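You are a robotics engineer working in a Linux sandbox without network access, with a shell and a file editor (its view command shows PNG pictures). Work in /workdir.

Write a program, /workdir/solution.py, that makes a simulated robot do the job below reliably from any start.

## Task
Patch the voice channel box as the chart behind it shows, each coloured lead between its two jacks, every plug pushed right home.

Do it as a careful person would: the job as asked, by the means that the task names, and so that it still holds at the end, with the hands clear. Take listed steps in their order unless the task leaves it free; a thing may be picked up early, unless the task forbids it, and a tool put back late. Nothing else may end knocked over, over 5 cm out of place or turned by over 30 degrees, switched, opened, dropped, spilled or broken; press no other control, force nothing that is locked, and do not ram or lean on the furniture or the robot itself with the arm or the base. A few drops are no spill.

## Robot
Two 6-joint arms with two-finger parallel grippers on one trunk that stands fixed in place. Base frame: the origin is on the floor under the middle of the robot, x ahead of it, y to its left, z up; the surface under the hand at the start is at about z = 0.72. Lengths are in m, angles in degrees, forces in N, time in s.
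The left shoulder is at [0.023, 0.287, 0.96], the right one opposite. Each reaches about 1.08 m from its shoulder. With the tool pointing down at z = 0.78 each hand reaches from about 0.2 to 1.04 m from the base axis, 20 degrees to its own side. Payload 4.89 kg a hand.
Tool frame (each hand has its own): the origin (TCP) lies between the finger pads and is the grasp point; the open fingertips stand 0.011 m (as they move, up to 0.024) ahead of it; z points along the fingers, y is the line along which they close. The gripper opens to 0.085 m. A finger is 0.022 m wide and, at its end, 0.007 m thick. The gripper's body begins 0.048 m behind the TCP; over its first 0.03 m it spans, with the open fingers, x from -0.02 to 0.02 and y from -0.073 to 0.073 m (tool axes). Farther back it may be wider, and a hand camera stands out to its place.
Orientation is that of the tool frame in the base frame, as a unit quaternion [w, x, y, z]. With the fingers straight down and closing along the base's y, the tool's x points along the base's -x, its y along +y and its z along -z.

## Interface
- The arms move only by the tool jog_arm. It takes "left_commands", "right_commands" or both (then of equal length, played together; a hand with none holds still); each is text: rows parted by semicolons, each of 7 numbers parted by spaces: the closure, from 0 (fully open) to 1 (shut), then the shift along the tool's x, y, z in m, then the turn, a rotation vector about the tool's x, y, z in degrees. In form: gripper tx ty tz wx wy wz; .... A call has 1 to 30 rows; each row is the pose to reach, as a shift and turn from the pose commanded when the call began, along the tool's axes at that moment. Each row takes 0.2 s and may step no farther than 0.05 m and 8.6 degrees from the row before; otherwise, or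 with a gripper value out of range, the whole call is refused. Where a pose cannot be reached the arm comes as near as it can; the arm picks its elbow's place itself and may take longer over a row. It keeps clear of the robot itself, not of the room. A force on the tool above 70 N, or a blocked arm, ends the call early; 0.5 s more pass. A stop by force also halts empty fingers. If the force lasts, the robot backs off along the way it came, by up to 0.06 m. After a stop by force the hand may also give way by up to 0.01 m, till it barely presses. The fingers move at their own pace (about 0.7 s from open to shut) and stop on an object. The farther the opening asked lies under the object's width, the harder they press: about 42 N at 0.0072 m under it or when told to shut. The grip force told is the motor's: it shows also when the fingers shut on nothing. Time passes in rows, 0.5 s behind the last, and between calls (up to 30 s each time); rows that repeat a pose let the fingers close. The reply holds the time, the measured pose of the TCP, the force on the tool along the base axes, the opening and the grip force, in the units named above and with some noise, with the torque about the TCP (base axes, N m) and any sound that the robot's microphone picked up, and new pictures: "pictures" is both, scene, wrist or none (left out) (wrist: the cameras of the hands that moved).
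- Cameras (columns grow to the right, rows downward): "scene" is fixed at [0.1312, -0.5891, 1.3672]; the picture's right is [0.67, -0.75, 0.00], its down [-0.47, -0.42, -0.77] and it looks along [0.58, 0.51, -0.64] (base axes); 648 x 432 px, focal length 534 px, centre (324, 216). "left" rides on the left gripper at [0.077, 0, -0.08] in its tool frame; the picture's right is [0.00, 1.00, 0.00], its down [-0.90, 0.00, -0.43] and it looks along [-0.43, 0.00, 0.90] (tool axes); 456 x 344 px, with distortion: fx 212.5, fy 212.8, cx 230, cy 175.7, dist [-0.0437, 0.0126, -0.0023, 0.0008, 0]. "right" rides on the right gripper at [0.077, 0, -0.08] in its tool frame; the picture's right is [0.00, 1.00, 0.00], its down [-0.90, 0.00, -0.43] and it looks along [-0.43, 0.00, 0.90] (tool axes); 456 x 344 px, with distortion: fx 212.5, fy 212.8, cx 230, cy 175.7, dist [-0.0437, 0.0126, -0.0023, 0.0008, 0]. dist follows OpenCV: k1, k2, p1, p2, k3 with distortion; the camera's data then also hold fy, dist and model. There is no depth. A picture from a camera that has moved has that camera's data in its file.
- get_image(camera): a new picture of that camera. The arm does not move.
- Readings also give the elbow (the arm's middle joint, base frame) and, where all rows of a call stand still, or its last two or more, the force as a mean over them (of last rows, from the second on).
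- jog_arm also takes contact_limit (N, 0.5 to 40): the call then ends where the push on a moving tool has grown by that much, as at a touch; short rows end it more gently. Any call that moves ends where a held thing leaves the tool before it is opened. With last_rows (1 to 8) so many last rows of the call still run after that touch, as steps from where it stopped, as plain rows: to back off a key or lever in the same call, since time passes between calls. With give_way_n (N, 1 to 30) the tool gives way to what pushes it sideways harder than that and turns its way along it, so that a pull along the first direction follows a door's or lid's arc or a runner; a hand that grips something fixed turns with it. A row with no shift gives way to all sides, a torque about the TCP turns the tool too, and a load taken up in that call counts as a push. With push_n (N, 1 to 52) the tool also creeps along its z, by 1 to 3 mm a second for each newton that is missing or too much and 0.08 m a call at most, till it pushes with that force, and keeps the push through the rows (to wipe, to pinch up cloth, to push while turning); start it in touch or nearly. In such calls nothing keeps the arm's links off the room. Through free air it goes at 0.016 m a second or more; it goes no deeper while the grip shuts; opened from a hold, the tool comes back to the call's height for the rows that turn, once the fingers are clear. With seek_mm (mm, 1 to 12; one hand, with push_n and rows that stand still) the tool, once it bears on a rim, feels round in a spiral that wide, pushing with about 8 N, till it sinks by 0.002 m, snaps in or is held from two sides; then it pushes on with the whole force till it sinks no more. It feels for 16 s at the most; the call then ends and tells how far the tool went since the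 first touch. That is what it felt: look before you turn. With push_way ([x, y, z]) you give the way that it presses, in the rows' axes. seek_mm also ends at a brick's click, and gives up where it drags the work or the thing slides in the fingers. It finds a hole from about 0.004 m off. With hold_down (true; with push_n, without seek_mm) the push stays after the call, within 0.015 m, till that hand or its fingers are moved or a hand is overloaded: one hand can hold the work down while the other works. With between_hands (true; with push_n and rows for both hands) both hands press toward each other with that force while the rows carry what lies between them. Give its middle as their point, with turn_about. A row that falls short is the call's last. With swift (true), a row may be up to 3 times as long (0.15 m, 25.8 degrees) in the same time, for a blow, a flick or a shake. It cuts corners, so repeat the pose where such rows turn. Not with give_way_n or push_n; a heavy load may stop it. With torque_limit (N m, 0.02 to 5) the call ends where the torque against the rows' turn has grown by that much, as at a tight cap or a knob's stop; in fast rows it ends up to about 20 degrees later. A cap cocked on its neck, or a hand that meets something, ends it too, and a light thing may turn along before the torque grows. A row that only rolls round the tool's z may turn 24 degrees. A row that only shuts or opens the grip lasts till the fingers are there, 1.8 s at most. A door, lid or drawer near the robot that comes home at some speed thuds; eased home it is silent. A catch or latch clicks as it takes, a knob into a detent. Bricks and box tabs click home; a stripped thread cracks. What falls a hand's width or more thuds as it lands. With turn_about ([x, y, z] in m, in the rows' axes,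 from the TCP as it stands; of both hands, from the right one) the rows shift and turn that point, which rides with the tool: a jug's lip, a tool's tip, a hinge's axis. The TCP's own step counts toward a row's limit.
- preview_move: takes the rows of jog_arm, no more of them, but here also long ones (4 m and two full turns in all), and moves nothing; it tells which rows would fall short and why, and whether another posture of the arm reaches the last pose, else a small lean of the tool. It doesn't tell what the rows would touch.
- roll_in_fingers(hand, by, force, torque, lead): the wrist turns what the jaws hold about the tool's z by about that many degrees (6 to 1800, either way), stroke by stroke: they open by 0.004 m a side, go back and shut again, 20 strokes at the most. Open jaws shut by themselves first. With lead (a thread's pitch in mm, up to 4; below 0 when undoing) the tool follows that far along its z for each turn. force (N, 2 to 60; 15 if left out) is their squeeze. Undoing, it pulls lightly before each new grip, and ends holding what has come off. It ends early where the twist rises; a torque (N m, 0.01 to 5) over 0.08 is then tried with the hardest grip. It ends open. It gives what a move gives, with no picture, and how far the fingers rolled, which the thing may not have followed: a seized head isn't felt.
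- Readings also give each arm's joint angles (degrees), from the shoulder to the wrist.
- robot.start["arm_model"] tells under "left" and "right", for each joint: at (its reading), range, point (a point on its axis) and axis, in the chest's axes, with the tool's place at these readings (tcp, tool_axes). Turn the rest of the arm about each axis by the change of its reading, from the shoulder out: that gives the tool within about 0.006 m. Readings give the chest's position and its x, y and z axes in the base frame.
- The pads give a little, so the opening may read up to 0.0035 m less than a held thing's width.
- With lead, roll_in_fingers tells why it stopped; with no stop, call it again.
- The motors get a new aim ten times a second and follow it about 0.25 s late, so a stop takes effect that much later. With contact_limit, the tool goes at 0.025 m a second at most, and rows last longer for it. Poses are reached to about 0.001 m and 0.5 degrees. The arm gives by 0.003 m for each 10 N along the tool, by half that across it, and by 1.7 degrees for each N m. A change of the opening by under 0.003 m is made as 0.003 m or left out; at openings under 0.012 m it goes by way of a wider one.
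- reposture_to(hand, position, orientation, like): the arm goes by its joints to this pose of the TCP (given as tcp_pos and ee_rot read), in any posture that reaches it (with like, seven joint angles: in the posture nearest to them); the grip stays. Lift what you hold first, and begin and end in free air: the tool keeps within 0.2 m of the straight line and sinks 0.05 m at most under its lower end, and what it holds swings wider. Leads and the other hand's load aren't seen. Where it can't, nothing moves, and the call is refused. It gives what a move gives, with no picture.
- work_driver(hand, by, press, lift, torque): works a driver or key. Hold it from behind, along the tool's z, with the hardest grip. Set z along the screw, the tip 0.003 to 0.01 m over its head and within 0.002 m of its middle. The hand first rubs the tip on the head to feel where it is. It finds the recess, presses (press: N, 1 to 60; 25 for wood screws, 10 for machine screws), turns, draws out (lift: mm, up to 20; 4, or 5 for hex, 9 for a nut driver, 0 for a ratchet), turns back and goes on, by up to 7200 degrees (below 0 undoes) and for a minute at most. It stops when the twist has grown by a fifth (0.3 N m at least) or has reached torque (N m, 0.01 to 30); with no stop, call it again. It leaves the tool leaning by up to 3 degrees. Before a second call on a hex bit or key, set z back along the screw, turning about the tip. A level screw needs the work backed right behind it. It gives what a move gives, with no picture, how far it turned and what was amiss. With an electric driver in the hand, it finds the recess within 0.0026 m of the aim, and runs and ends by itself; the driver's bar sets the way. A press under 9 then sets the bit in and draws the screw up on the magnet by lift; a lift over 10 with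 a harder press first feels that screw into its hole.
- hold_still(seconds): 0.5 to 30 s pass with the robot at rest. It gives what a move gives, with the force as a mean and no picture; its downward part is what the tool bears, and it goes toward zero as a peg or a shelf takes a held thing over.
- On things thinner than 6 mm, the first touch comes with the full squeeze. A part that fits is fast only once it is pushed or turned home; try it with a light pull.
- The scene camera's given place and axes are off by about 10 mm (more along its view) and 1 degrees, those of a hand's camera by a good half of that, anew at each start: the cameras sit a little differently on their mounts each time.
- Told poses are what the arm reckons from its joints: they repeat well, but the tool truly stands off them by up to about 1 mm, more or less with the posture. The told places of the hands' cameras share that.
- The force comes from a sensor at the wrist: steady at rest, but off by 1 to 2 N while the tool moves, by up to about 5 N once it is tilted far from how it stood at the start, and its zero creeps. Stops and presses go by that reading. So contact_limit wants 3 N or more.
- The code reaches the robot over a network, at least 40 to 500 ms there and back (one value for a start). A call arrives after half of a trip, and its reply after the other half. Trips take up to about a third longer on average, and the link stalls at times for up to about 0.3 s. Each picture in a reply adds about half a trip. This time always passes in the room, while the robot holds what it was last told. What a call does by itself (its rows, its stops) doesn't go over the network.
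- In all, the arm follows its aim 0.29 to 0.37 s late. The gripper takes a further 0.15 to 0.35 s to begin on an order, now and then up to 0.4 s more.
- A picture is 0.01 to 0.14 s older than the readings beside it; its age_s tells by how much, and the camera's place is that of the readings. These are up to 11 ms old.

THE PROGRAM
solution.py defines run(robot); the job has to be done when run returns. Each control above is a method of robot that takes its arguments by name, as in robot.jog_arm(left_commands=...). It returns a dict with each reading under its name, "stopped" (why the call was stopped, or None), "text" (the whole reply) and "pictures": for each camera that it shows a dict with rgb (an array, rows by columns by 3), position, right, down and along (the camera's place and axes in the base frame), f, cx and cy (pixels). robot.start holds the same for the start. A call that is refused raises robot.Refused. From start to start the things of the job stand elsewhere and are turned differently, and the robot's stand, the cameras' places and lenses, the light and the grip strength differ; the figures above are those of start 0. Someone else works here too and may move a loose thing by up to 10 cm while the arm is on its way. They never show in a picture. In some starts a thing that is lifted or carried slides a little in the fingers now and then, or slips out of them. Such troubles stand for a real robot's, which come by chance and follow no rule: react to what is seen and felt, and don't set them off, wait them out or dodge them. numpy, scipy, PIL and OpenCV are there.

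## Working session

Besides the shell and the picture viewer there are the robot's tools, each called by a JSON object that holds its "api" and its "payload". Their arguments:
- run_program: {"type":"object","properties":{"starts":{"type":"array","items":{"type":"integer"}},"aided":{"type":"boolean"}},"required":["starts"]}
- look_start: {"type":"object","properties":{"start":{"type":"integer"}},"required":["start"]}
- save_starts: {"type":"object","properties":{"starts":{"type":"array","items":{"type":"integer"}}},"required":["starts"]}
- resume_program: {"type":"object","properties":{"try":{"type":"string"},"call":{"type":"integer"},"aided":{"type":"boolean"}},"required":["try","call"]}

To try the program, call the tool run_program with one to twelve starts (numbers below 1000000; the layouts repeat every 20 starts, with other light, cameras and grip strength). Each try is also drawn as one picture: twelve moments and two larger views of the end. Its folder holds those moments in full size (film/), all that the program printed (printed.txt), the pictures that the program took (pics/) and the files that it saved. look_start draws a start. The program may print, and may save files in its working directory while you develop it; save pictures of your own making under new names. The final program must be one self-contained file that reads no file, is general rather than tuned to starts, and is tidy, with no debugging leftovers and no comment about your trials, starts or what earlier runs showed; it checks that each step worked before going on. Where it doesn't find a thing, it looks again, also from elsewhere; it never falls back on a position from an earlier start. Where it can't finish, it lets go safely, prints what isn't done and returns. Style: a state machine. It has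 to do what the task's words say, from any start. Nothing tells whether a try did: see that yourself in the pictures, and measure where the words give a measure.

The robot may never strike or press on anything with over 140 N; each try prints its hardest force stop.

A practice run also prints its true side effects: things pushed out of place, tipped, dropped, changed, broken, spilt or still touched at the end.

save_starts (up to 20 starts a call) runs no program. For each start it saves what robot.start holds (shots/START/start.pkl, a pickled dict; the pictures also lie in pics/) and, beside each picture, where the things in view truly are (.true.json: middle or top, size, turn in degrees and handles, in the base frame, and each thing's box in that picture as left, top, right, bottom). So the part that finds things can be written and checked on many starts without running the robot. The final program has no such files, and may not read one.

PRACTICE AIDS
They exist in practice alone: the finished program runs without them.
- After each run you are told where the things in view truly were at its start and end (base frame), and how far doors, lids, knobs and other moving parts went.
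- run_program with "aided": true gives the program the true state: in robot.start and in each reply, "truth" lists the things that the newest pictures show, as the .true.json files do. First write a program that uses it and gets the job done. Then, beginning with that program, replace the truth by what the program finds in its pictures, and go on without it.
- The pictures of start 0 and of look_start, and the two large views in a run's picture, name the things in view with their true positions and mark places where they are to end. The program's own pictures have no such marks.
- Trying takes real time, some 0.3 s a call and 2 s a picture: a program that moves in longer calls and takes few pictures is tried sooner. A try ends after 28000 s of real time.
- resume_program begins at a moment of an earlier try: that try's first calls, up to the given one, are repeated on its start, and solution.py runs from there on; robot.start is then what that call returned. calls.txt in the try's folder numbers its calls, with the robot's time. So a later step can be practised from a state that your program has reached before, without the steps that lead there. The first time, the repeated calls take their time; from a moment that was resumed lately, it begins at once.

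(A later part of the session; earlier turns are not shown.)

View /workdir/dev/z.png

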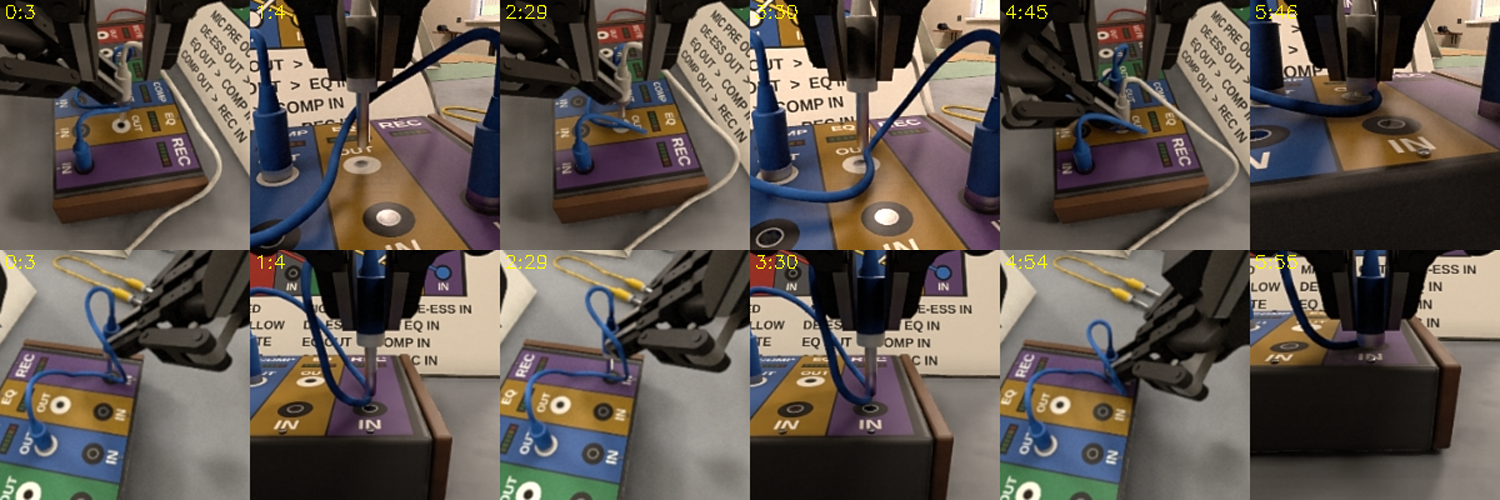

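```bash
cd /workdir/dev; ls; ls src; wc -l src/*; cat build.sh; cat src/10_head.py src/20_view.py
```

```text
_built.py
a1.py
base.py
build.sh
cal5.pkl
crop.py
devtail.py
e1.py
e2.py
e3.py
e4.py
geo.py
ih.py
ih2.py
lg.py
lib.py
m0.png
m1.png
m2.png
m3.png
mont.py
resume.py
sh.py
show.py
src
src_v1
t1.py
t2.py
t3.py
t4.py
t5.py
tilt.py
tops.py
x1.py
x2.py
z.png
z1.png
z2.png
z3.png
10_head.py
20_view.py
30_panel.py
40_plugs.py
50_room.py
60_arm.py
70_plans.py
80_job.py
  107 src/10_head.py
   81 src/20_view.py
  201 src/30_panel.py
  148 src/40_plugs.py
  176 src/50_room.py
   84 src/60_arm.py
  165 src/70_plans.py
  390 src/80_job.py
 1352 total
#!/bin/bash
# build.sh [extra file]: development build; build.sh final: the clean program
cd /workdir/dev
if [ "$1" = final ]; then cat src/[0-9]*.py > ../solution.py; else cat src/[0-9]*.py devtail.py $1 > ../solution.py; fi
python3 -c "import ast;ast.parse(open('/workdir/solution.py').read())" && wc -l ../solution.py
"""Patches the voice channel box as its chart shows.

The hand cameras are calibrated on the box's panel, the wiring is read from the chart, and the
leads are patched one by one.  A plug is taken from the table with the hand slanted along it, so
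that a quarter turn of the wrist points the pin down with the hand in front of the jack.  A plug
that cannot be taken like that is first carried to a free spot in front of the box.
"""
import itertools
from collections import Counter
from dataclasses import dataclass

import cv2
import numpy as np
from scipy import ndimage
from scipy.optimize import least_squares, minimize
from scipy.spatial.distance import cdist
from scipy.spatial.transform import Rotation

HANDS = ("left", "right")
SIDE = {"left": 1.0, "right": -1.0}
UP = np.array([0.0, 0.0, 1.0])
TABLE_Z = 0.72
CLUTTER_HEIGHT = 0.11

# The left arm (the right one is its mirror image) and the hand, in the tool frame.
SHOULDER_PLACE = np.array([0.06, 0.42, 0.96])
UPPER_ARM, FOREARM = 0.425, 0.392
WRIST_OFFSET, WRIST_LINK, HAND_LENGTH = 0.1333, 0.0997, 0.242
CAMERA_PLACE = np.array([0.077, 0.0, -0.08])
CAMERA_LOOK = np.array([-0.43, 0.0, 0.903])
CAMERA_TILT = 25.5
PAD_HALF_WIDTH = 0.011
PAD_END = 0.0235
FULL_OPENING = 0.085
GRASP_OPENING = 0.025
RELEASE_OPENING = 0.021
PARKING_PLACE = np.array([0.40, 0.42, 1.08])

# The box and its panel: u runs to the right, v toward the front edge.
PANEL_HEIGHT = 0.046
BOX_HALF = np.array([0.140, 0.070])
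MODULE_WIDTH = 0.041
MODULE_HALF_LENGTH = 0.066
RING_RADIUS = 0.0096
ROW_V = {"OUT": -0.002, "IN": 0.040}
MODULES = ("MIC PRE", "GATE", "DE-ESS", "COMP", "EQ", "REC")
MODULE_RGB = np.array([(1.55, 0.60, 0.55), (0.78, 0.78, 0.78), (0.45, 0.98, 0.62),
                       (0.50, 0.80, 1.30), (1.50, 1.15, 0.45), (1.00, 0.75, 1.20)])
RING_RGB = {"OUT": np.full(3, 2.0), "IN": np.full(3, 0.4)}
JACKS = [("OUT", column) for column in range(5)] + [("IN", column) for column in range(1, 6)]

# The chart: a leaning sheet with an enlarged drawing of the panel.
CHART_SLOPE = 62.0
CHART_SCALE = 1.178
CHART_DRAWING_UP = 0.179
CHART_HALF_WIDTH = 0.21
CHART_LENGTH = 0.30

# A plug, measured along its axis from the barrel's middle toward the tip.
COLOURS = ("red", "yellow", "white", "blue")
PLUG_RADIUS = 0.0065
BARREL_HALF = 0.013
SHOULDER = 0.019
TIP = 0.049
TAIL = -0.024

TETHER = 0.23
HANG_HEIGHT = 1.14
PIN = TIP - SHOULDER
LIFT_OVER_JACK = PIN + 0.008
MOST_TRIES = 12
FIRST_ROW = "OUT"


def unit(vector):
    vector = np.asarray(vector, float)
    return vector / np.linalg.norm(vector, axis=-1, keepdims=True)


def heading(degrees):
    """Level unit vector, turned from straight ahead to the left."""
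    angle = np.radians(degrees)
    return np.array([np.cos(angle), np.sin(angle), 0.0])


def bearing(vector):
    return float(np.degrees(np.arctan2(vector[1], vector[0])))


def wrapped(degrees):
    return (degrees + 180.0) % 360.0 - 180.0


def bell(value, width):
    return np.exp(-0.5 * (value / width) ** 2)


def flat_distance(a, b):
    return np.linalg.norm((np.asarray(a) - np.asarray(b))[..., :2], axis=-1)


def segment_distance(points, start, end):
    run = end - start
    share = np.clip((points - start) @ run / max(run @ run, 1e-12), 0.0, 1.0)
    return np.linalg.norm(points - start - share[..., None] * run, axis=-1)


# ---------------------------------------------------------------- pictures

class View:
    """A picture with its camera.  mount is the camera's shift and turn from its told place."""

    def __init__(self, picture, mount):
        self.picture = picture
        self.rgb = np.asarray(picture["rgb"], np.float32)
        self.focal = np.array([picture["f"], picture.get("fy", picture["f"])], float)
        self.centre = np.array([picture["cx"], picture["cy"]], float) - 0.5
        self.dist = np.array(picture.get("dist", np.zeros(5)), float)
        left, _, right = np.linalg.svd(np.stack([picture[k] for k in ("right", "down", "along")], 1))
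        self.told_axes = left @ right
        self.told_place = np.array(picture["position"], float)
        self.set_mount(mount)
        self.cache = {}

    def set_mount(self, mount):
        self.place = self.told_place + self.told_axes @ mount[:3]
        self.axes = self.told_axes @ Rotation.from_rotvec(mount[3:]).as_matrix()

    def project(self, points):
        local = (np.asarray(points) - self.place) @ self.axes
        depth = np.maximum(local[..., 2], 1e-3)
        x, y = np.clip(local[..., 0] / depth, -2, 2), np.clip(local[..., 1] / depth, -2, 2)
        k1, k2, p1, p2, k3 = self.dist
        r = x * x + y * y
        gain = 1 + r * (k1 + r * (k2 + r * k3))
        bent = np.stack([x * gain + 2 * p1 * x * y + p2 * (r + 2 * x * x),
                         y * gain + p1 * (r + 2 * y * y) + 2 * p2 * x * y], -1)
        return np.where(local[..., 2:] > 0.01, bent * self.focal + self.centre, -1e3)

    def sees(self, points, margin=2):
        pixels = self.project(points)
        return np.all((pixels >= margin) & (pixels < np.array(self.rgb.shape[1::-1]) - margin), -1)

    def sample(self, image, points):
        """The image's values where a grid of points appears; zero outside the picture."""
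        pixels = self.project(points).astype(np.float32)
        grid = pixels.reshape(-1, pixels.shape[-2], 2)
        return cv2.remap(image, grid, None, cv2.INTER_LINEAR).reshape(pixels.shape[:-1] + image.shape[2:])

    def table_colour(self):
        if "table" not in self.cache:
            x, y = np.mgrid[0.30:0.85:0.005, -0.45:0.45:0.005]
            points = np.stack([x, y, np.full_like(x, TABLE_Z)], -1)
            seen = self.sample(self.rgb, points)[self.sees(points)]
            if len(seen) < 200:
                seen = self.rgb.reshape(-1, 3)
            top = seen.max(1)
            grey = seen[(top - seen.min(1) < 0.25 * top) & (top > 55)]
            self.cache["table"] = np.median(grey, 0) if len(grey) > 20 else np.full(3, 110.0, np.float32)
        return self.cache["table"]

    def balanced(self):
        """The picture in units of the table's grey."""
        if "balanced" not in self.cache:
            self.cache["balanced"] = self.rgb / self.table_colour()
        return self.cache["balanced"]

    def likeness(self, colour):
        """About 1 where the picture shows a lead of this colour, about 0 elsewhere."""
        if colour not in self.cache:
            self.cache[colour] = colour_likeness(self.balanced(), colour)
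        return self.cache[colour]


def colour_likeness(rgb, colour):
    r, g, b = rgb[..., 0], rgb[..., 1], rgb[..., 2]
    top = rgb.max(-1) + 0.15
    if colour == "red":
        value = (r - np.maximum(g, b) - np.abs(g - b)) / top / 0.55
    elif colour == "yellow":
        value = (np.minimum(r, g) - b - np.maximum(np.abs(r - 1.15 * g) - 0.2 * g, 0)) / top / 0.58
    elif colour == "blue":
        value = (b - r - 2 * np.maximum(r - g, 0) - 2 * np.maximum(g - 0.8 * b, 0)) / top / 0.57
    else:
        value = (rgb.min(-1) - 0.5 * (rgb.max(-1) - rgb.min(-1)) - 0.85) / 0.75
    return np.clip(value, 0.0, 1.2).astype(np.float32)
```

```bash
cd /workdir/dev; cat src/30_panel.py src/40_plugs.py
```

```text
# ---------------------------------------------------------------- the panel and the chart

def module_u(column):
    return (column - 2.5) * MODULE_WIDTH


@dataclass
class Panel:
    """The box's panel, or its drawing on the chart.  yaw is the way that its back edge lies."""
    middle: np.ndarray
    yaw: float
    slope: float = 0.0
    scale: float = 1.0

    def axes(self):
        slope = np.radians(self.slope)
        return np.array([heading(self.yaw - 90), -heading(self.yaw) * np.cos(slope) - UP * np.sin(slope)])

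    def point(self, uv):
        return self.middle + np.asarray(uv) @ self.axes() * self.scale

    def jack(self, jack):
        return self.point([module_u(jack[1]), ROW_V[jack[0]]])

    def moved(self, change):
        return Panel(self.middle + change[:3], self.yaw + np.degrees(change[3]), self.slope, self.scale)

    def gap_to(self, other):
        corners = np.array([[-1, -1], [-1, 1], [1, -1], [1, 1]]) * BOX_HALF
        return flat_distance(self.point(corners), other.point(corners)).max()


def panel_edges():
    """Points on the panel's edges: their place, their normal and the change of colour along it."""
    dark = np.full(3, 0.45)
    edges = []
    for row, column in JACKS:
        for angle in np.arange(0, 360, 18):
            normal = heading(angle)[:2]
            edges.append(([module_u(column), ROW_V[row]] + normal * RING_RADIUS, normal,
                          MODULE_RGB[column] - RING_RGB[row]))
    for column, colour in enumerate(MODULE_RGB):
        for shift, sign in itertools.product((-0.011, -0.007, 0.007, 0.011), (-1, 1)):
            u = module_u(column) + shift
            edges.append(([u, sign * MODULE_HALF_LENGTH], [0, sign], dark - colour))
            edges.append(([u, -0.037 + sign * 0.0047], [0, sign], colour - dark))
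    for column, change in enumerate(np.diff(MODULE_RGB, axis=0)):
        for v in np.arange(-0.042, 0.061, 0.009):
            edges.append(([module_u(column + 0.5), v], [1, 0], change - change.mean()))
    places, normals, changes = (np.array(part, float) for part in zip(*edges))
    return places, normals, unit(changes)


EDGE_UV, EDGE_NORMAL, EDGE_CHANGE = panel_edges()
ON_RING = np.arange(len(EDGE_UV)) < 20 * len(JACKS)


def pattern(rgb):
    """Hue and brightness, scaled so that they count alike in matching."""
    total = rgb.sum(-1) + 0.6
    return np.stack([(rgb[..., 0] - rgb[..., 1]) / total, (rgb[..., 2] - rgb[..., 1]) / total,
                     0.04 * np.minimum(total, 6.0)], -1).astype(np.float32)


def uv_grid(half_u, half_v, step):
    u = np.arange(-round(half_u / step), round(half_u / step) + 1) * step
    v = np.arange(-round(half_v / step), round(half_v / step) + 1) * step
    return np.stack(np.meshgrid(u, v), -1)


def panel_colours(uv):
    """What the bare panel shows at these places."""
    u, v = uv[..., 0], uv[..., 1]
    column = np.clip(np.floor(u / MODULE_WIDTH + 3), 0, 5).astype(int)
    rgb = MODULE_RGB[column]
    rgb[(np.abs(u - module_u(column)) < 0.014) & (np.abs(v + 0.037) < 0.0047)] = 0.45
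    for row, jack_column in JACKS:
        radius = np.hypot(u - module_u(jack_column), v - ROW_V[row])
        rgb[radius < RING_RADIUS] = RING_RGB[row]
        rgb[radius < 0.0036] = 0.4
    rgb[(np.abs(u) > 3 * MODULE_WIDTH) | (np.abs(v) > MODULE_HALF_LENGTH)] = 0.5
    return rgb


def match_panel(view, guesses, reach_u, reach_v):
    """Slides the panel's pattern over the plane of each guess and returns the best fit."""
    step = 0.003
    template = pattern(cv2.GaussianBlur(panel_colours(uv_grid(0.129, 0.072, step)), (0, 0), 0.7))
    image = pattern(cv2.GaussianBlur(view.balanced(), (0, 0), 0.8))
    grid = uv_grid(0.129 + reach_u, 0.072 + reach_v, step)
    half = np.array(template.shape[:2]) // 2
    best, best_score = None, -1.0
    for guess in guesses:
        seen = view.sample(image, guess.point(grid))
        seen[::2, ::2] += 0.02
        scores = cv2.matchTemplate(seen, template, cv2.TM_CCOEFF_NORMED)
        at = np.unravel_index(np.argmax(scores), scores.shape)
        if scores[at] > best_score:
            best_score = scores[at]
            best = Panel(guess.point(grid[tuple(at + half)]), guess.yaw, guess.slope, guess.scale)
    return best


def trace_edges(view, panel, reach, wanted=True):
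    """Looks for each edge within reach; returns those found, their rays and their sharpness."""
    offsets = np.linspace(-1, 1, 33) * (reach + 0.002)
    step = offsets[1] - offsets[0]
    points = panel.point(EDGE_UV[:, None] + EDGE_NORMAL[:, None] * offsets[:, None])
    profile = np.einsum("eoc,ec->eo", view.sample(view.balanced(), points), EDGE_CHANGE)
    rise = ndimage.gaussian_filter1d(profile, max(0.0006 / step, 1.0), axis=1, order=1, mode="nearest")
    peak = np.argmax(rise, 1)
    inner = np.clip(peak, 1, len(offsets) - 2)
    before, top, after = (rise[np.arange(len(peak)), inner + k] for k in (-1, 0, 1))
    found = offsets[inner] + step * 0.5 * (before - after) / np.minimum(before - 2 * top + after, -1e-9)
    good = (wanted & view.sees(points).all(1) & (np.abs(offsets[peak]) <= reach) & (top / step > 45)).nonzero()[0]
    hits = panel.point(EDGE_UV[good] + EDGE_NORMAL[good] * found[good, None])
    pixels_per_metre = np.linalg.norm(view.project(points[good, 17]) - view.project(points[good, 16]), axis=1) / step
    return good, (hits - view.place) @ view.axes, np.minimum(pixels_per_metre, 1500.0)


def edge_errors(view, panel, traced):
    """How far the traced edges lie from those of this panel, in about pixels."""
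    good, rays, pixels_per_metre = traced
    axes = panel.axes()
    normal = np.cross(*axes)
    rays = rays @ view.axes.T
    hits = view.place + rays * ((panel.middle - view.place) @ normal / (rays @ normal))[:, None]
    uv = (hits - panel.middle) @ axes.T / panel.scale
    return np.sum((uv - EDGE_UV[good]) * EDGE_NORMAL[good], 1) * pixels_per_metre


def fit_panel(view, panel, reaches=(0.006, 0.004, 0.002, 0.0015)):
    """Draws a panel onto the edges in the picture; returns it and the share of edges that agree."""
    errors = np.zeros(0)
    for reach in reaches:
        traced = trace_edges(view, panel, reach)
        if len(traced[0]) < 30:
            return panel, 0.0
        fit = least_squares(lambda c: np.r_[edge_errors(view, panel.moved(c), traced), 100 * c[2]],
                            np.zeros(4), loss="cauchy", f_scale=250 * reach, x_scale=[1e-3, 1e-3, 1e-3, 1e-2])
        panel, errors = panel.moved(fit.x), fit.fun[:-1]
    return panel, np.count_nonzero(np.abs(errors) < 0.6) / len(EDGE_UV)


def find_box(view, near=None):
    """The box's panel in this picture, or None."""
    if near is not None:
        panel, share = fit_panel(view, near, (0.003, 0.002, 0.0015))
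        if share > 0.4:
            return panel
    middle = np.array([0.68, 0.0, TABLE_Z + PANEL_HEIGHT])
    guess = match_panel(view, [Panel(middle, yaw) for yaw in range(-60, 61, 4)], 0.36, 0.30)
    panel, share = fit_panel(view, guess)
    return panel if share > 0.4 else None


def calibrate(views, panels):
    """The camera's mount and the panel's place from several views of it, or None if they clash."""
    mount = np.zeros(6)
    traces = [trace_edges(view, panel, 0.0015, ON_RING) for view, panel in zip(views, panels)]
    panel = panels[0]

    def errors(change):
        for view in views:
            view.set_mount(change[:6])
        return np.concatenate([edge_errors(view, panel.moved(change[6:]), traced)
                               for view, traced in zip(views, traces)])

    for loss, scale in (("soft_l1", 2.0), ("cauchy", 0.3)):
        fit = least_squares(lambda c: np.r_[errors(c), 30 * c[:3], 15 * c[3:6]], np.r_[mount, np.zeros(4)],
                            loss=loss, f_scale=scale, x_scale=1e-3)
        mount, panel = fit.x[:6], panel.moved(fit.x[6:])
    errors(np.r_[mount, np.zeros(4)])
    worst = max(np.median(np.abs(edge_errors(view, panel, traced))) for view, traced in zip(views, traces))
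    return (mount, panel) if worst < 0.6 and np.linalg.norm(mount[:3]) < 0.03 else None


def find_chart(view, box):
    """The drawing on the chart behind the box, or None."""
    height = TABLE_Z + CHART_DRAWING_UP * np.sin(np.radians(CHART_SLOPE))
    guesses = [Panel(np.array([box.middle[0] + back, box.middle[1], height]), yaw, CHART_SLOPE, CHART_SCALE)
               for back in np.arange(0.12, 0.42, 0.015) for yaw in range(-20, 21, 5)]
    chart, share = fit_panel(view, match_panel(view, guesses, 0.21, 0.012))
    return chart if share > 0.35 else None


def read_wiring(view, chart):
    """The two jacks of each colour as the chart marks them, or None if some are hidden."""
    margin = np.array([[u, v] for u in (-0.145, 0.145) for v in np.linspace(-0.06, 0.06, 9)])
    paper = np.percentile(view.sample(view.rgb, chart.point(margin)), 75, axis=0)
    wiring = {colour: [] for colour in COLOURS}
    for jack in JACKS:
        spots = chart.point(uv_grid(0.001, 0.001, 0.001) + [module_u(jack[1]), ROW_V[jack[0]]])
        rgb = view.sample(view.rgb, spots).mean((0, 1)) / paper * 1.7
        scores = {colour: colour_likeness(rgb, colour) for colour in COLOURS}
        colour = max(scores, key=scores.get)
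        if scores[colour] > 0.55:
            wiring[colour].append(jack)
    return wiring if all(len(jacks) == 2 for jacks in wiring.values()) else None


# ---------------------------------------------------------------- plugs

@dataclass
class Plug:
    """A plug: the middle of its barrel and the way that its pin points."""
    colour: str
    middle: np.ndarray
    way: np.ndarray
    score: float = 0.0

    def point(self, along):
        return self.middle + np.multiply.outer(along, self.way)

    def rise(self):
        return float(np.degrees(np.arcsin(self.way[2])))


class Outline:
    """How much of its lead's colour a plug shows at points along and across it."""

    def __init__(self, white, step):
        along, across = np.mgrid[-0.027:0.058 if white else 0.027:step, -0.0105:0.0106:step]
        cone = np.interp(along, [TAIL, -BARREL_HALF], [0.0023, 0.0044])
        radius = np.select([along < -BARREL_HALF, along < SHOULDER, along < TIP], [cone, PLUG_RADIUS, 0.0032], 0.0)

        def soft(inside):
            return 0.5 + 0.5 * np.tanh(inside / 0.001)

        def part(start, end, width):
            return soft(along - start) * soft(end - along) * soft(width - np.abs(across))

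        body = part(-1.0, -BARREL_HALF, cone) + part(-BARREL_HALF, BARREL_HALF, PLUG_RADIUS)
        weight = np.ones_like(body)
        if white:
            collar, pin = part(BARREL_HALF, SHOULDER, PLUG_RADIUS), part(SHOULDER, TIP, 0.0028)
            body = body + 0.65 * collar + 0.45 * pin
            weight = np.where(along > SHOULDER + 0.006, 0.3, 1.0) * (1 - 0.7 * (collar + pin))
        self.along, self.across = along.ravel(), across.ravel()
        self.toward = np.sqrt(np.maximum(radius ** 2 - across ** 2, 0.0)).ravel()
        self.weight = weight.ravel() / weight.sum()
        centred = body.ravel() - self.weight @ body.ravel()
        self.signal = self.weight * centred / np.sqrt(self.weight @ centred ** 2)

    def match(self, view, colour, middles, ways):
        """Correlation of the picture with plugs at these poses; a pale one counts for less."""
        across = unit(np.cross(ways, view.place - middles))
        toward = np.cross(across, ways)
        points = middles[:, None] + np.einsum("kp,kni->npi", [self.along, self.across, self.toward],
                                              [ways, across, toward])
        seen = view.sample(view.likeness(colour), points)
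        seen = seen - (seen @ self.weight)[:, None]
        return seen @ self.signal / np.sqrt(seen ** 2 @ self.weight + 0.003)


OUTLINES = {(white, fine): Outline(white, 0.001 if fine else 0.0021)
            for white in (False, True) for fine in (False, True)}


def direction(yaw, pitch):
    return np.stack([np.cos(yaw) * np.cos(pitch), np.sin(yaw) * np.cos(pitch), np.sin(pitch) + 0 * yaw], -1)


def fit_plug(views, plug, free):
    """Draws a plug onto the pictures; its height and slope change only if they are free."""
    outline = OUTLINES[plug.colour == "white", True]
    start = np.r_[plug.middle[:2], np.arctan2(plug.way[1], plug.way[0]), plug.middle[2], np.arcsin(plug.way[2])]
    count = 5 if free else 3
    steps = np.array([0.002, 0.002, 0.1, 0.002, 0.1])

    def pose(change):
        x, y, yaw, z, pitch = start + np.r_[change, np.zeros(5 - count)] * steps
        return np.array([[x, y, z]]), direction(yaw, pitch)[None]

    def scores(change):
        return [outline.match(view, plug.colour, *pose(change))[0] for view in views]

    fit = minimize(lambda change: -np.mean(scores(change)), np.zeros(count), method="Nelder-Mead",
                   options={"initial_simplex": np.r_[np.zeros((1, count)), np.eye(count)],
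                            "xatol": 0.03, "fatol": 3e-4, "maxfev": 400})
    middle, way = pose(fit.x)
    return Plug(plug.colour, middle[0], way[0], float(-fit.fun))


def measure_plug(views, plug):
    """A plug as pictures from both its sides show it; one that is all but level lies flat on the table."""
    free = fit_plug(views, fit_plug(views, plug, True), True)
    if free.middle[2] > TABLE_Z + PLUG_RADIUS + 0.0012 or abs(free.rise()) > 5:
        return free
    flat = Plug(plug.colour, np.r_[free.middle[:2], TABLE_Z + PLUG_RADIUS], heading(bearing(free.way)))
    return fit_plug(views, flat, False)


def barrel_spots(views, colour, middle, half, heights):
    """Places where all the pictures show a patch of the colour about as wide as a barrel."""
    step = 0.002
    grid = np.pad(uv_grid(*half, step), ((0, 0), (0, 0), (0, 1))) + [middle[0], middle[1], 0.0]
    small, large, larger = (cv2.getStructuringElement(cv2.MORPH_ELLIPSE, (n, n)) for n in (4, 11, 13))

    def narrow(view, height):
        seen = view.sample(view.likeness(colour), grid + UP * height)
        return cv2.erode(seen, small) - cv2.dilate(cv2.erode(seen, large), larger)

    strength = np.array([cv2.GaussianBlur(np.min([narrow(view, height) for view in views], 0), (0, 0), 1.5)
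                         for height in heights])
    level, best = strength.argmax(0), strength.max(0)
    peaks = np.argwhere((best == ndimage.maximum_filter(best, 9)) & (best > 0.25))
    peaks = sorted(map(tuple, peaks), key=lambda at: -best[at])[:14]
    return [grid[at] + UP * heights[level[at]] for at in peaks]


def plug_at(views, colour, spot):
    """The plug that best explains a patch of colour, lying level if the pictures allow that."""
    outline = OUTLINES[colour == "white", False]
    yaws = np.radians(np.arange(0, 360, 15.0))

    def first_guess(centre, pitches):
        ways = np.concatenate([direction(yaws, np.radians(pitch)) for pitch in pitches])
        shifts = np.repeat([-0.007, 0.0, 0.007], len(ways))
        ways = np.tile(ways, (3, 1))
        middles = centre + ways * shifts[:, None]
        scores = np.mean([outline.match(view, colour, middles, ways) for view in views], 0)
        best = np.argmax(scores)
        return Plug(colour, middles[best], ways[best], scores[best])

    guess = first_guess(spot, (0, -25, -50, -75, 25, 50))
    if guess.score < 0.4:
        return guess
    free = fit_plug(views, guess, True)
    if free.middle[2] < TABLE_Z + 0.02:
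        ray = np.mean([unit(free.middle - view.place) for view in views], 0)
        on_table = free.middle + ray * (TABLE_Z + PLUG_RADIUS - free.middle[2]) / ray[2]
        level = fit_plug(views, first_guess(on_table, (0,)), False)
        if level.score > free.score - 0.025:
            return level
    return free


def find_plugs(views, colour, middle, half, least):
    """The plugs of one colour in a region that two or more pictures show, the clearest first."""
    heights = TABLE_Z + PLUG_RADIUS + np.arange(0.0, 0.085, 0.0077)
    plugs = [plug_at(views, colour, spot) for spot in barrel_spots(views, colour, middle, half, heights)]
    kept = []
    for plug in sorted(plugs, key=lambda plug: -plug.score):
        if plug.score > least and all(np.linalg.norm(plug.middle - other.middle) > 0.011 for other in kept):
            kept.append(plug)
    return kept
```

```bash
cd /workdir/dev; cat src/50_room.py src/60_arm.py src/70_plans.py
```

```text
# ---------------------------------------------------------------- the arms' shape and the room

def tool_axes(yaw, pitch):
    ahead, lean = heading(yaw), np.radians(pitch)
    return np.stack([-ahead * np.cos(lean) - UP * np.sin(lean), heading(yaw + 90),
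                     ahead * np.sin(lean) - UP * np.cos(lean)], 1)


@dataclass
class Pose:
    """A place of the TCP.  The hand faces yaw, away from its camera, and leans that way by pitch."""
    place: np.ndarray
    yaw: float
    pitch: float

    def axes(self):
        return tool_axes(self.yaw, self.pitch)

    def shifted(self, shift):
        return Pose(self.place + shift, self.yaw, self.pitch)

    def backed(self, distance):
        return self.shifted(-distance * self.axes()[:, 2])

    def raised_to(self, height):
        return self.shifted(UP * max(height - self.place[2], 0.0))

    def towards(self, other, share):
        return Pose(self.place + share * (other.place - self.place), self.yaw + share * (other.yaw - self.yaw),
                    self.pitch + share * (other.pitch - self.pitch))

    def steps_to(self, other, step, turn):
        return max(np.linalg.norm(other.place - self.place) / step,
                   np.hypot(other.yaw - self.yaw, other.pitch - self.pitch) / turn)

    def to_tool(self, plug):
        return Plug(plug.colour, (plug.middle - self.place) @ self.axes(), plug.way @ self.axes(), plug.score)

    def to_room(self, held):
        return Plug(held.colour, self.place + self.axes() @ held.middle, self.axes() @ held.way, held.score)


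def pose_with(local, place, yaw, pitch):
    """The pose that brings a point of the tool frame to this place."""
    return Pose(place - tool_axes(yaw, pitch) @ local, yaw, pitch)


def camera_pose(target, distance, yaw, tilt):
    """The pose whose camera looks at target, tilted from straight down toward yaw."""
    return pose_with(CAMERA_PLACE + CAMERA_LOOK * distance, target, yaw, tilt - CAMERA_TILT)


def arm_joints(hand, pose):
    """The arm's joints from the wrist to the elbow, and how many degrees the tightest has to spare."""
    side, tool = SIDE[hand], pose.axes()[:, 2]
    shoulder = SHOULDER_PLACE * [1.0, side, 1.0]
    wrist = pose.place - HAND_LENGTH * tool
    turn = bearing(wrist - shoulder) + side * np.degrees(np.arcsin(min(WRIST_OFFSET / flat_distance(wrist, shoulder), 1)))
    ahead, across = heading(turn), heading(turn + 90)
    link = unit(np.cross(tool, across))
    knuckle = wrist - WRIST_LINK * link
    forearm_end = knuckle + side * WRIST_OFFSET * across
    out, up = (forearm_end - shoulder) @ ahead, forearm_end[2] - shoulder[2]
    bend = np.arccos(np.clip((out ** 2 + up ** 2 - UPPER_ARM ** 2 - FOREARM ** 2) / (2 * UPPER_ARM * FOREARM), -1, 1))
    lift = np.arctan2(out, up) - np.arctan2(FOREARM * np.sin(bend), UPPER_ARM + FOREARM * np.cos(bend))
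    elbow = shoulder + UPPER_ARM * (ahead * np.sin(lift) + UP * np.cos(lift))
    facing = -pose.axes()[:, 0]
    roll = np.degrees(np.arctan2(np.cross(facing, link) @ tool, facing @ link))
    roll = pose.yaw - turn + wrapped(roll - pose.yaw + turn)
    spare = min(np.degrees(bend) - 20, 160 - np.degrees(bend), 170 - abs(roll), 90 - abs(np.degrees(lift)))
    return np.array([wrist, knuckle, forearm_end, elbow]), spare


def hand_balls(opening):
    """Balls (x, y, z, radius) that fill the gripper and its camera, in the tool frame."""
    half = opening / 2
    finger = [(0.006, half + 0.003, z, 0.005) for z in (0.018, 0.009, 0.0, -0.009)]
    finger += [(0.008, half + 0.005, -0.020, 0.012), (0.006, half + 0.017, -0.033, 0.015),
               (0.004, 0.036 + 0.45 * half, -0.050, 0.017), (0.002, 0.043 + 0.3 * half, -0.068, 0.019)]
    balls = [(x * a, y * b, z, radius) for x, y, z, radius in finger for a in (-1, 1) for b in (-1, 1)]
    balls += [(0.0, y, -0.072, 0.024) for y in (-0.018, 0.018)]
    balls += [(0.0, 0.0, z, 0.042) for z in (-0.11, -0.14, -0.17, -0.20)]
    return np.array(balls + [(0.077, 0.0, -0.09, 0.03), (0.05, 0.0, -0.115, 0.025)])


def arm_balls(hand, pose, opening):
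    """Balls that fill an arm, as centres and radii, and the degrees that its joints have to spare."""
    joints, spare = arm_joints(hand, pose)
    links = np.concatenate([np.linspace(a, b, 4) for a, b in zip(joints, joints[1:])])
    balls = hand_balls(opening)
    return (np.r_[pose.place + balls[:, :3] @ pose.axes().T, links],
            np.r_[balls[:, 3], np.full(len(links), 0.062)], spare)


def block_distance(local, half):
    outside = np.abs(local) - half
    return np.linalg.norm(np.maximum(outside, 0), axis=-1) + np.minimum(outside.max(-1), 0)


class Room:
    """What is known of the table: the box, the chart, the seated plugs and where the top is bare."""
    STEP = 0.004
    CELLS = np.stack(np.meshgrid(np.arange(0.33, 1.0, STEP), np.arange(-0.66, 0.66, STEP), [TABLE_Z],
                                 indexing="ij"), -1)[:, :, 0]

    def __init__(self):
        self.box = None
        self.chart = None
        self.seated = {}
        self.covered = np.zeros(self.CELLS.shape[:2], bool)
        self.to_clutter = np.ones(self.covered.shape)
        self.to_anything = np.ones(self.covered.shape)

    def map_table(self, views, colour=None):
        """Takes over what the pictures show of the table; a lead of this colour counts as gone."""
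        seen, bare = np.zeros((2,) + self.covered.shape, bool)
        for view in views:
            rgb = view.sample(cv2.GaussianBlur(view.balanced(), (0, 0), 0.8), self.CELLS)
            top = rgb.max(-1)
            clear = ndimage.binary_erosion(view.sees(self.CELLS) & (top > 0.3), iterations=2)
            seen |= clear
            bare |= clear & (top - rgb.min(-1) < 0.12 * top + 0.05) & (top > 0.42) & (top < 1.35)
            if colour is not None:
                own = view.sample(view.likeness(colour), self.CELLS) > 0.4
                bare |= ndimage.binary_dilation(own & ~ndimage.binary_opening(own, iterations=3), iterations=2)
        self.covered[seen] = ~bare[seen]
        solid = ndimage.binary_opening(self.covered, np.ones((7, 7))) & ~self.in_lane(self.CELLS, 0.0)
        self.to_clutter = ndimage.distance_transform_edt(~solid, self.STEP) if solid.any() else np.ones(solid.shape)
        self.to_anything = ndimage.distance_transform_edt(~self.covered, self.STEP)

    def on_map(self, field, points):
        cells = (points[..., :2] - self.CELLS[0, 0, :2]) / self.STEP
        return ndimage.map_coordinates(field, np.moveaxis(cells, -1, 0), order=1, mode="nearest")

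    def in_lane(self, points, margin):
        """Whether points lie in the strip of table that leads up to the chart."""
        return np.abs(points[..., 1] - (self.chart or self.box).middle[1]) < CHART_HALF_WIDTH + margin

    def to_box(self, points, swell=0.0):
        """Distance from the box; swell widens it and raises its top."""
        local = (points - self.box.middle + UP * PANEL_HEIGHT) @ np.r_[self.box.axes(), [UP]].T
        return block_distance(local, np.r_[BOX_HALF + swell / 3, PANEL_HEIGHT + swell])

    def to_chart(self, points):
        across, down = self.chart.axes()
        face = np.cross(down, across)
        centre = self.chart.middle + down * (CHART_DRAWING_UP - CHART_LENGTH / 2) - face * 0.03
        return block_distance((points - centre) @ np.array([across, down, face]).T,
                              np.array([CHART_HALF_WIDTH, CHART_LENGTH / 2, 0.03]))

    def distance(self, points, passing, but):
        """Distance from all that stands on the table; a passing hand keeps off the patched cords too."""
        gaps = [np.hypot(self.on_map(self.to_clutter, points), np.maximum(points[:, 2] - TABLE_Z - CLUTTER_HEIGHT, 0))]
        if self.box is not None:
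            gaps.append(self.to_box(points, 0.11 if passing and self.seated else 0.0))
        if self.chart is not None:
            gaps.append(self.to_chart(points))
        for jack in set(self.seated) - {but}:
            foot = self.box.jack(jack)
            gaps.append(segment_distance(points, foot, foot + UP * (SHOULDER + BARREL_HALF)) - PLUG_RADIUS)
            gaps.append(segment_distance(points, foot, foot + UP * 0.06) - 0.002)
        return np.min(gaps, 0)

    def clearance(self, hand, pose, opening, passing=False, other=None, but=None):
        """How far an arm at this pose stays off the room and the other arm; -1 if it cannot get there."""
        centres, radii, spare = arm_balls(hand, pose, opening)
        if spare < 0:
            return -1.0
        gaps = self.distance(centres, passing, but) - radii
        gaps = np.where(radii > 0.018, np.minimum(gaps, centres[:, 2] - TABLE_Z - radii), gaps)
        if other is not None:
            other_centres, other_radii, _ = arm_balls(other.hand, other.pose, other.opening)
            gaps = np.minimum(gaps, (cdist(centres, other_centres) - other_radii).min(1) - radii)
        return float(gaps.min())


# ---------------------------------------------------------------- moving an arm

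class Arm:
    """One arm with its latest readings, its camera's mount and the pose that it was last told."""

    def __init__(self, robot, hand):
        self.robot = robot
        self.hand = hand
        self.mount = np.zeros(6)
        self.closure = 0.0
        self.heard = ""
        self.pose = Pose(np.zeros(3), 0.0, 0.0)
        self.take(robot.start)
        self.told_place, self.told_turn = self.pose.place, self.turn

    def take(self, reply):
        w, x, y, z = reply[f"{self.hand}_ee_rot"]
        self.turn = Rotation.from_quat([x, y, z, w])
        axes = self.turn.as_matrix()
        yaw = self.pose.yaw + wrapped(bearing(axes[:, 1]) - 90 - self.pose.yaw)
        pitch = np.degrees(np.arctan2(-axes[2, 0], -axes[2, 2]))
        self.pose = Pose(np.array(reply[f"{self.hand}_tcp_pos"], float), yaw, pitch)
        self.opening = reply[f"{self.hand}_opening"]
        self.stopped = reply["stopped"]
        self.heard += str(reply.get("heard", ""))

    def jog(self, places, turns, **options):
        """Sends poses as rows, which count from the told pose; tells whether the last one was reached."""
        back = self.told_turn.inv()
        rows = np.c_[np.full(len(places), self.closure), back.apply(places - self.told_place),
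                     (back * turns).as_rotvec(degrees=True)]
        text = ";".join(" ".join(f"{value:.5f}" for value in row) for row in rows)
        self.take(self.robot.jog_arm(**{f"{self.hand}_commands": text}, **options))
        run, miss = places[-1] - self.told_place, self.pose.place - places[-1]
        turn_miss = (turns[-1].inv() * self.turn).as_rotvec()
        arrived = not self.stopped and np.linalg.norm(miss) < 0.006 and np.linalg.norm(turn_miss) < 0.05
        if arrived:
            trust = np.interp(np.linalg.norm(run), [0.0, 0.2], [0.15, 0.6])
            self.told_place = places[-1] + trust * miss
            self.told_turn = turns[-1] * Rotation.from_rotvec(trust * turn_miss)
        elif "row's line" in (self.stopped or "") and np.linalg.norm(rows[-1, 4:]) < 1:
            self.told_place, self.told_turn = places[-1] + run * (miss @ run) / max(run @ run, 1e-12), turns[-1]
        else:
            self.told_place, self.told_turn = self.pose.place, self.turn
        return arrived

    def stand(self, count):
        self.jog(np.tile(self.told_place, (count, 1)), Rotation.concatenate([self.told_turn] * count))

    def move(self, goal, step=0.03, turn=5.0, **options):
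        """Goes straight to a pose, gently at both ends; tells whether it got there."""
        start = Pose(self.told_place, self.pose.yaw, self.pose.pitch)
        count = int(start.steps_to(goal, step, turn)) + 1
        shares = np.arange(1, count + 1) / count
        if "contact_limit" not in options and count <= 28:
            shares = shares ** 2 * (3 - 2 * shares)
        for part in np.array_split(shares, (count + 27) // 28):
            poses = [start.towards(goal, share) for share in np.r_[part, part[-1], part[-1]]]
            if not self.jog(np.array([pose.place for pose in poses]),
                            Rotation.from_matrix([pose.axes() for pose in poses]), **options):
                return False
        return True

    def feel(self, goal, limit, step=0.005):
        """Goes slowly to a pose, but no farther than a push of limit newtons."""
        return self.move(goal, step=step, turn=3.0, contact_limit=limit)

    def feel_along(self, poses, limit):
        return all(self.feel(pose, limit) for pose in poses)

    def grip(self, opening):
        self.closure = float(np.clip(1 - opening / FULL_OPENING, 0.0, 1.0))
        self.stand(3)

    def holds_plug(self):
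        return self.closure == 1.0 and abs(self.opening - 2 * PLUG_RADIUS) < 0.0018

    def holds_something(self):
        return self.closure == 1.0 and self.opening > 0.0015

    def view(self):
        return View(self.robot.get_image(camera=self.hand)["pictures"][self.hand], self.mount)


# ---------------------------------------------------------------- planning

@dataclass
class Grasp:
    """A way to take a plug; a direct one lets it go on into a jack."""
    hand: str
    plug: Plug
    pose: Pose
    direct: bool
    merit: float

    def lookout(self):
        return self.pose.backed(0.06).shifted(UP * 0.02)

    def fitted_to(self, plug):
        """The same grasp on a better measure of its plug."""
        yaw = self.pose.yaw + wrapped(bearing(plug.way) - bearing(self.plug.way))
        pitch = self.pose.pitch - self.direct * (plug.rise() - self.plug.rise())
        return Grasp(self.hand, plug, grasp_pose(plug, yaw, pitch), self.direct, self.merit)


def own_yaw(hand, yaw):
    """The yaw among its full turns that lies in the range of this arm's wrist."""
    return wrapped(yaw + 30 * SIDE[hand]) - 30 * SIDE[hand]


def grasp_pose(plug, yaw, pitch):
    """The pose whose pads reach well under the plug's axis and end short of its shoulder."""
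    along = plug.way @ tool_axes(yaw, pitch)
    along = along * np.sign(along[0])
    low_side = -1.0 if along[2] > -1e-6 else 1.0
    corner = np.array([low_side * PAD_HALF_WIDTH, 0.0, PAD_END])
    middle = (corner - 0.005 * np.array([-along[2], 0.0, along[0]])
              - low_side * along * max(2 * PAD_HALF_WIDTH * along[0] - BARREL_HALF, 0.002))
    return pose_with(middle, plug.middle, yaw, pitch)


def grasps(room, plug, hands, direct):
    """The ways to take a plug that the arms can reach."""
    tail = bearing(-plug.way)
    if direct:
        options = [(tail, -slant - plug.rise(), abs(slant - 45) / 30) for slant in (45, 40, 35)]
    else:
        options = [(tail + flip, pitch, abs(pitch) / 100 + flip / 2000)
                   for flip in (0, 180) for pitch in (0, -15, 15, -30, 30)]
    for hand, (yaw, pitch, cost) in itertools.product(hands, options):
        grasp = Grasp(hand, plug, grasp_pose(plug, own_yaw(hand, yaw), pitch), direct, 0.0)
        gap = min(room.clearance(hand, pose, GRASP_OPENING) for pose in (grasp.pose, grasp.lookout()))
        wrist = grasp.pose.backed(HAND_LENGTH).place
        tall_things_near = wrist[0] > room.box.middle[0] - 0.1 and not room.in_lane(wrist, 0.04)
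        if gap > (0.008 if direct else -0.002) and not (tall_things_near and abs(pitch) > 20):
            grasp.merit = (direct + 30 * min(gap, 0.025) - cost + 0.1 * SIDE[hand] * np.tanh(wrist[1] / 0.15)
                           - 0.2 * abs(plug.middle[1] - room.box.middle[1]))
            yield grasp


def best_grasp(room, plugs, hands):
    found = [grasp for plug in plugs for direct in (True, False) for grasp in grasps(room, plug, hands, direct)]
    return max(found, key=lambda grasp: grasp.merit, default=None)


def side_lookouts(room, grasp):
    """Poses that show a plug from both sides of the hand's way to it."""
    for side in (-1, 1):
        poses = [grasp.lookout().shifted(heading(grasp.pose.yaw + 90) * side * 0.07 + UP * height)
                 for height in (0.03, 0.06, 0.10)]
        yield from [pose for pose in poses if room.clearance(grasp.hand, pose, FULL_OPENING) > 0.025][:1]


def squarely_held(colour):
    """A plug in the tool frame, as a faultless direct grasp holds it."""
    plug = Plug(colour, np.zeros(3), heading(180))
    return grasp_pose(plug, 0.0, -45.0).to_tool(plug)


def upright_pose(held, place, yaw):
    """The pose that holds a plug pin down with its shoulder at this place."""
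    return pose_with(held.point(SHOULDER), place, yaw, np.degrees(np.arctan2(held.way[0], held.way[2])))


def seats(room, hand, held, jack):
    """Poses with the plug home in its jack, each with a merit for keeping off the other plugs."""
    for turn in range(-45, 46, 5):
        pose = upright_pose(held, room.box.jack(jack), room.box.yaw + turn)
        way_in = [pose.shifted(UP * LIFT_OVER_JACK - heading(pose.yaw) * back) for back in (0.0, 0.02, 0.04)]
        gap = min(room.clearance(hand, at, RELEASE_OPENING, but=jack) for at in [pose, pose.backed(0.02)] + way_in)
        yield 400 * min(gap, 0.005) - abs(turn) / 100, pose


def resting_places(room, colour, jack):
    """Places for a plug within its cord's reach of a jack, each with a merit for being bare and easy to grasp."""
    anchor = room.box.jack(jack)
    for turn in range(-66, 67, 6):
        way = heading(room.box.yaw + 180 + turn)
        plug = Plug(colour, anchor + way * TETHER + UP * (TABLE_Z + PLUG_RADIUS - anchor[2]), way)
        free = room.on_map(room.to_anything, plug.point(np.linspace(-0.05, TIP, 8))).min()
        off_plugs = min([segment_distance(room.box.jack(other), anchor, anchor + way * TETHER)
                         for other in room.seated if other != jack] + [0.03])
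        dragged = Plug(colour, plug.point(-0.02), way)
        direct = max((grasp.merit for grasp in grasps(room, dragged, HANDS, True)), default=0.0)
        yield 30 * min(free, 0.04) + 20 * off_plugs + direct - abs(turn) / 200, plug


def best_of(options):
    return max(options, key=lambda option: option[0])[1]


def seat_and_rest(room, hand, held, jack):
    """A seat for a lead's first plug and a place for the other one, to which the cord runs well aside of the pin."""
    pairs = itertools.product(seats(room, hand, held, jack), resting_places(room, held.colour, jack))
    return best_of((seat_merit + rest_merit + min(abs(wrapped(bearing(-rest.way) - seat.yaw)), 70) / 25, (seat, rest))
                   for (seat_merit, seat), (rest_merit, rest) in pairs)


class MouthSearch:
    """The odds of where a jack's mouth lies from where the pin is expected, learnt from light touches.

    A plug turns in the fingers far more easily than it moves across them, so most of the doubt
    lies ahead of the hand and behind it.  A touch near the mouth sinks into its bevel.
    """
    AHEAD, ASIDE, LEVEL = np.meshgrid(np.arange(-0.008, 0.0101, 0.0005), np.arange(-0.003, 0.0031, 0.0005),
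                                      np.arange(-0.006, 0.0061, 0.0005), indexing="ij")

    def __init__(self):
        self.odds = ((4 * bell(self.AHEAD - 0.0005, 0.001) + bell(self.AHEAD - 0.003, 0.005))
                     * (bell(self.ASIDE, 0.0007) + 0.03) * (bell(self.LEVEL, 0.0012) + 0.05))

    def best(self):
        chance = ndimage.gaussian_filter(self.odds.sum(2), 1.6)
        at = np.unravel_index(np.argmax(chance), chance.shape) + (0,)
        return self.AHEAD[at], self.ASIDE[at]

    def missed(self, ahead, aside, sunk):
        off = np.hypot(self.AHEAD - ahead, self.ASIDE - aside)
        bevel = np.interp(off, [0.001, 0.002, 0.003, 0.004], [0.003, 0.002, 0.0006, 0.0])
        self.odds *= (bell(sunk - self.LEVEL - bevel, 0.0008) + 0.02) * np.interp(off, [0.0008, 0.002], [0.05, 1.0])
        self.odds = ndimage.gaussian_filter1d(self.odds, 1.0, axis=0) / self.odds.sum()


def route(room, arm, goal, other):
    """The lowest way over the table that keeps an arm clear, as a list of poses."""
    def gap(pose):
        return room.clearance(arm.hand, pose, arm.opening, True, other)

    enough = min(0.03, gap(arm.pose), gap(goal)) - 0.002
    options = []
    for height in (0.0, 0.90, 0.96, 1.02, 1.08):
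        poses = [arm.pose, arm.pose.raised_to(height), goal.raised_to(height), goal]
        least = min(gap(a.towards(b, share)) for a, b in zip(poses, poses[1:])
                    for share in np.linspace(0, 1, 2 + int(a.steps_to(b, 0.03, 10))))
        options.append((least, [b for a, b in zip(poses, poses[1:]) if a.steps_to(b, 0.001, 0.2) > 1]))
        if least >= enough:
            break
    return best_of(options)


def patching_order(wiring):
    """The colours in an order that leaves the way to each OUT jack free of a plug in front of it."""
    def blocked(order):
        return sum(wiring[early][1][1] == wiring[late][0][1] for early, late in itertools.combinations(order, 2))

    from_the_right = sorted(wiring, key=lambda colour: -sum(column for _, column in wiring[colour]))
    return list(min(itertools.permutations(from_the_right), key=blocked))
```

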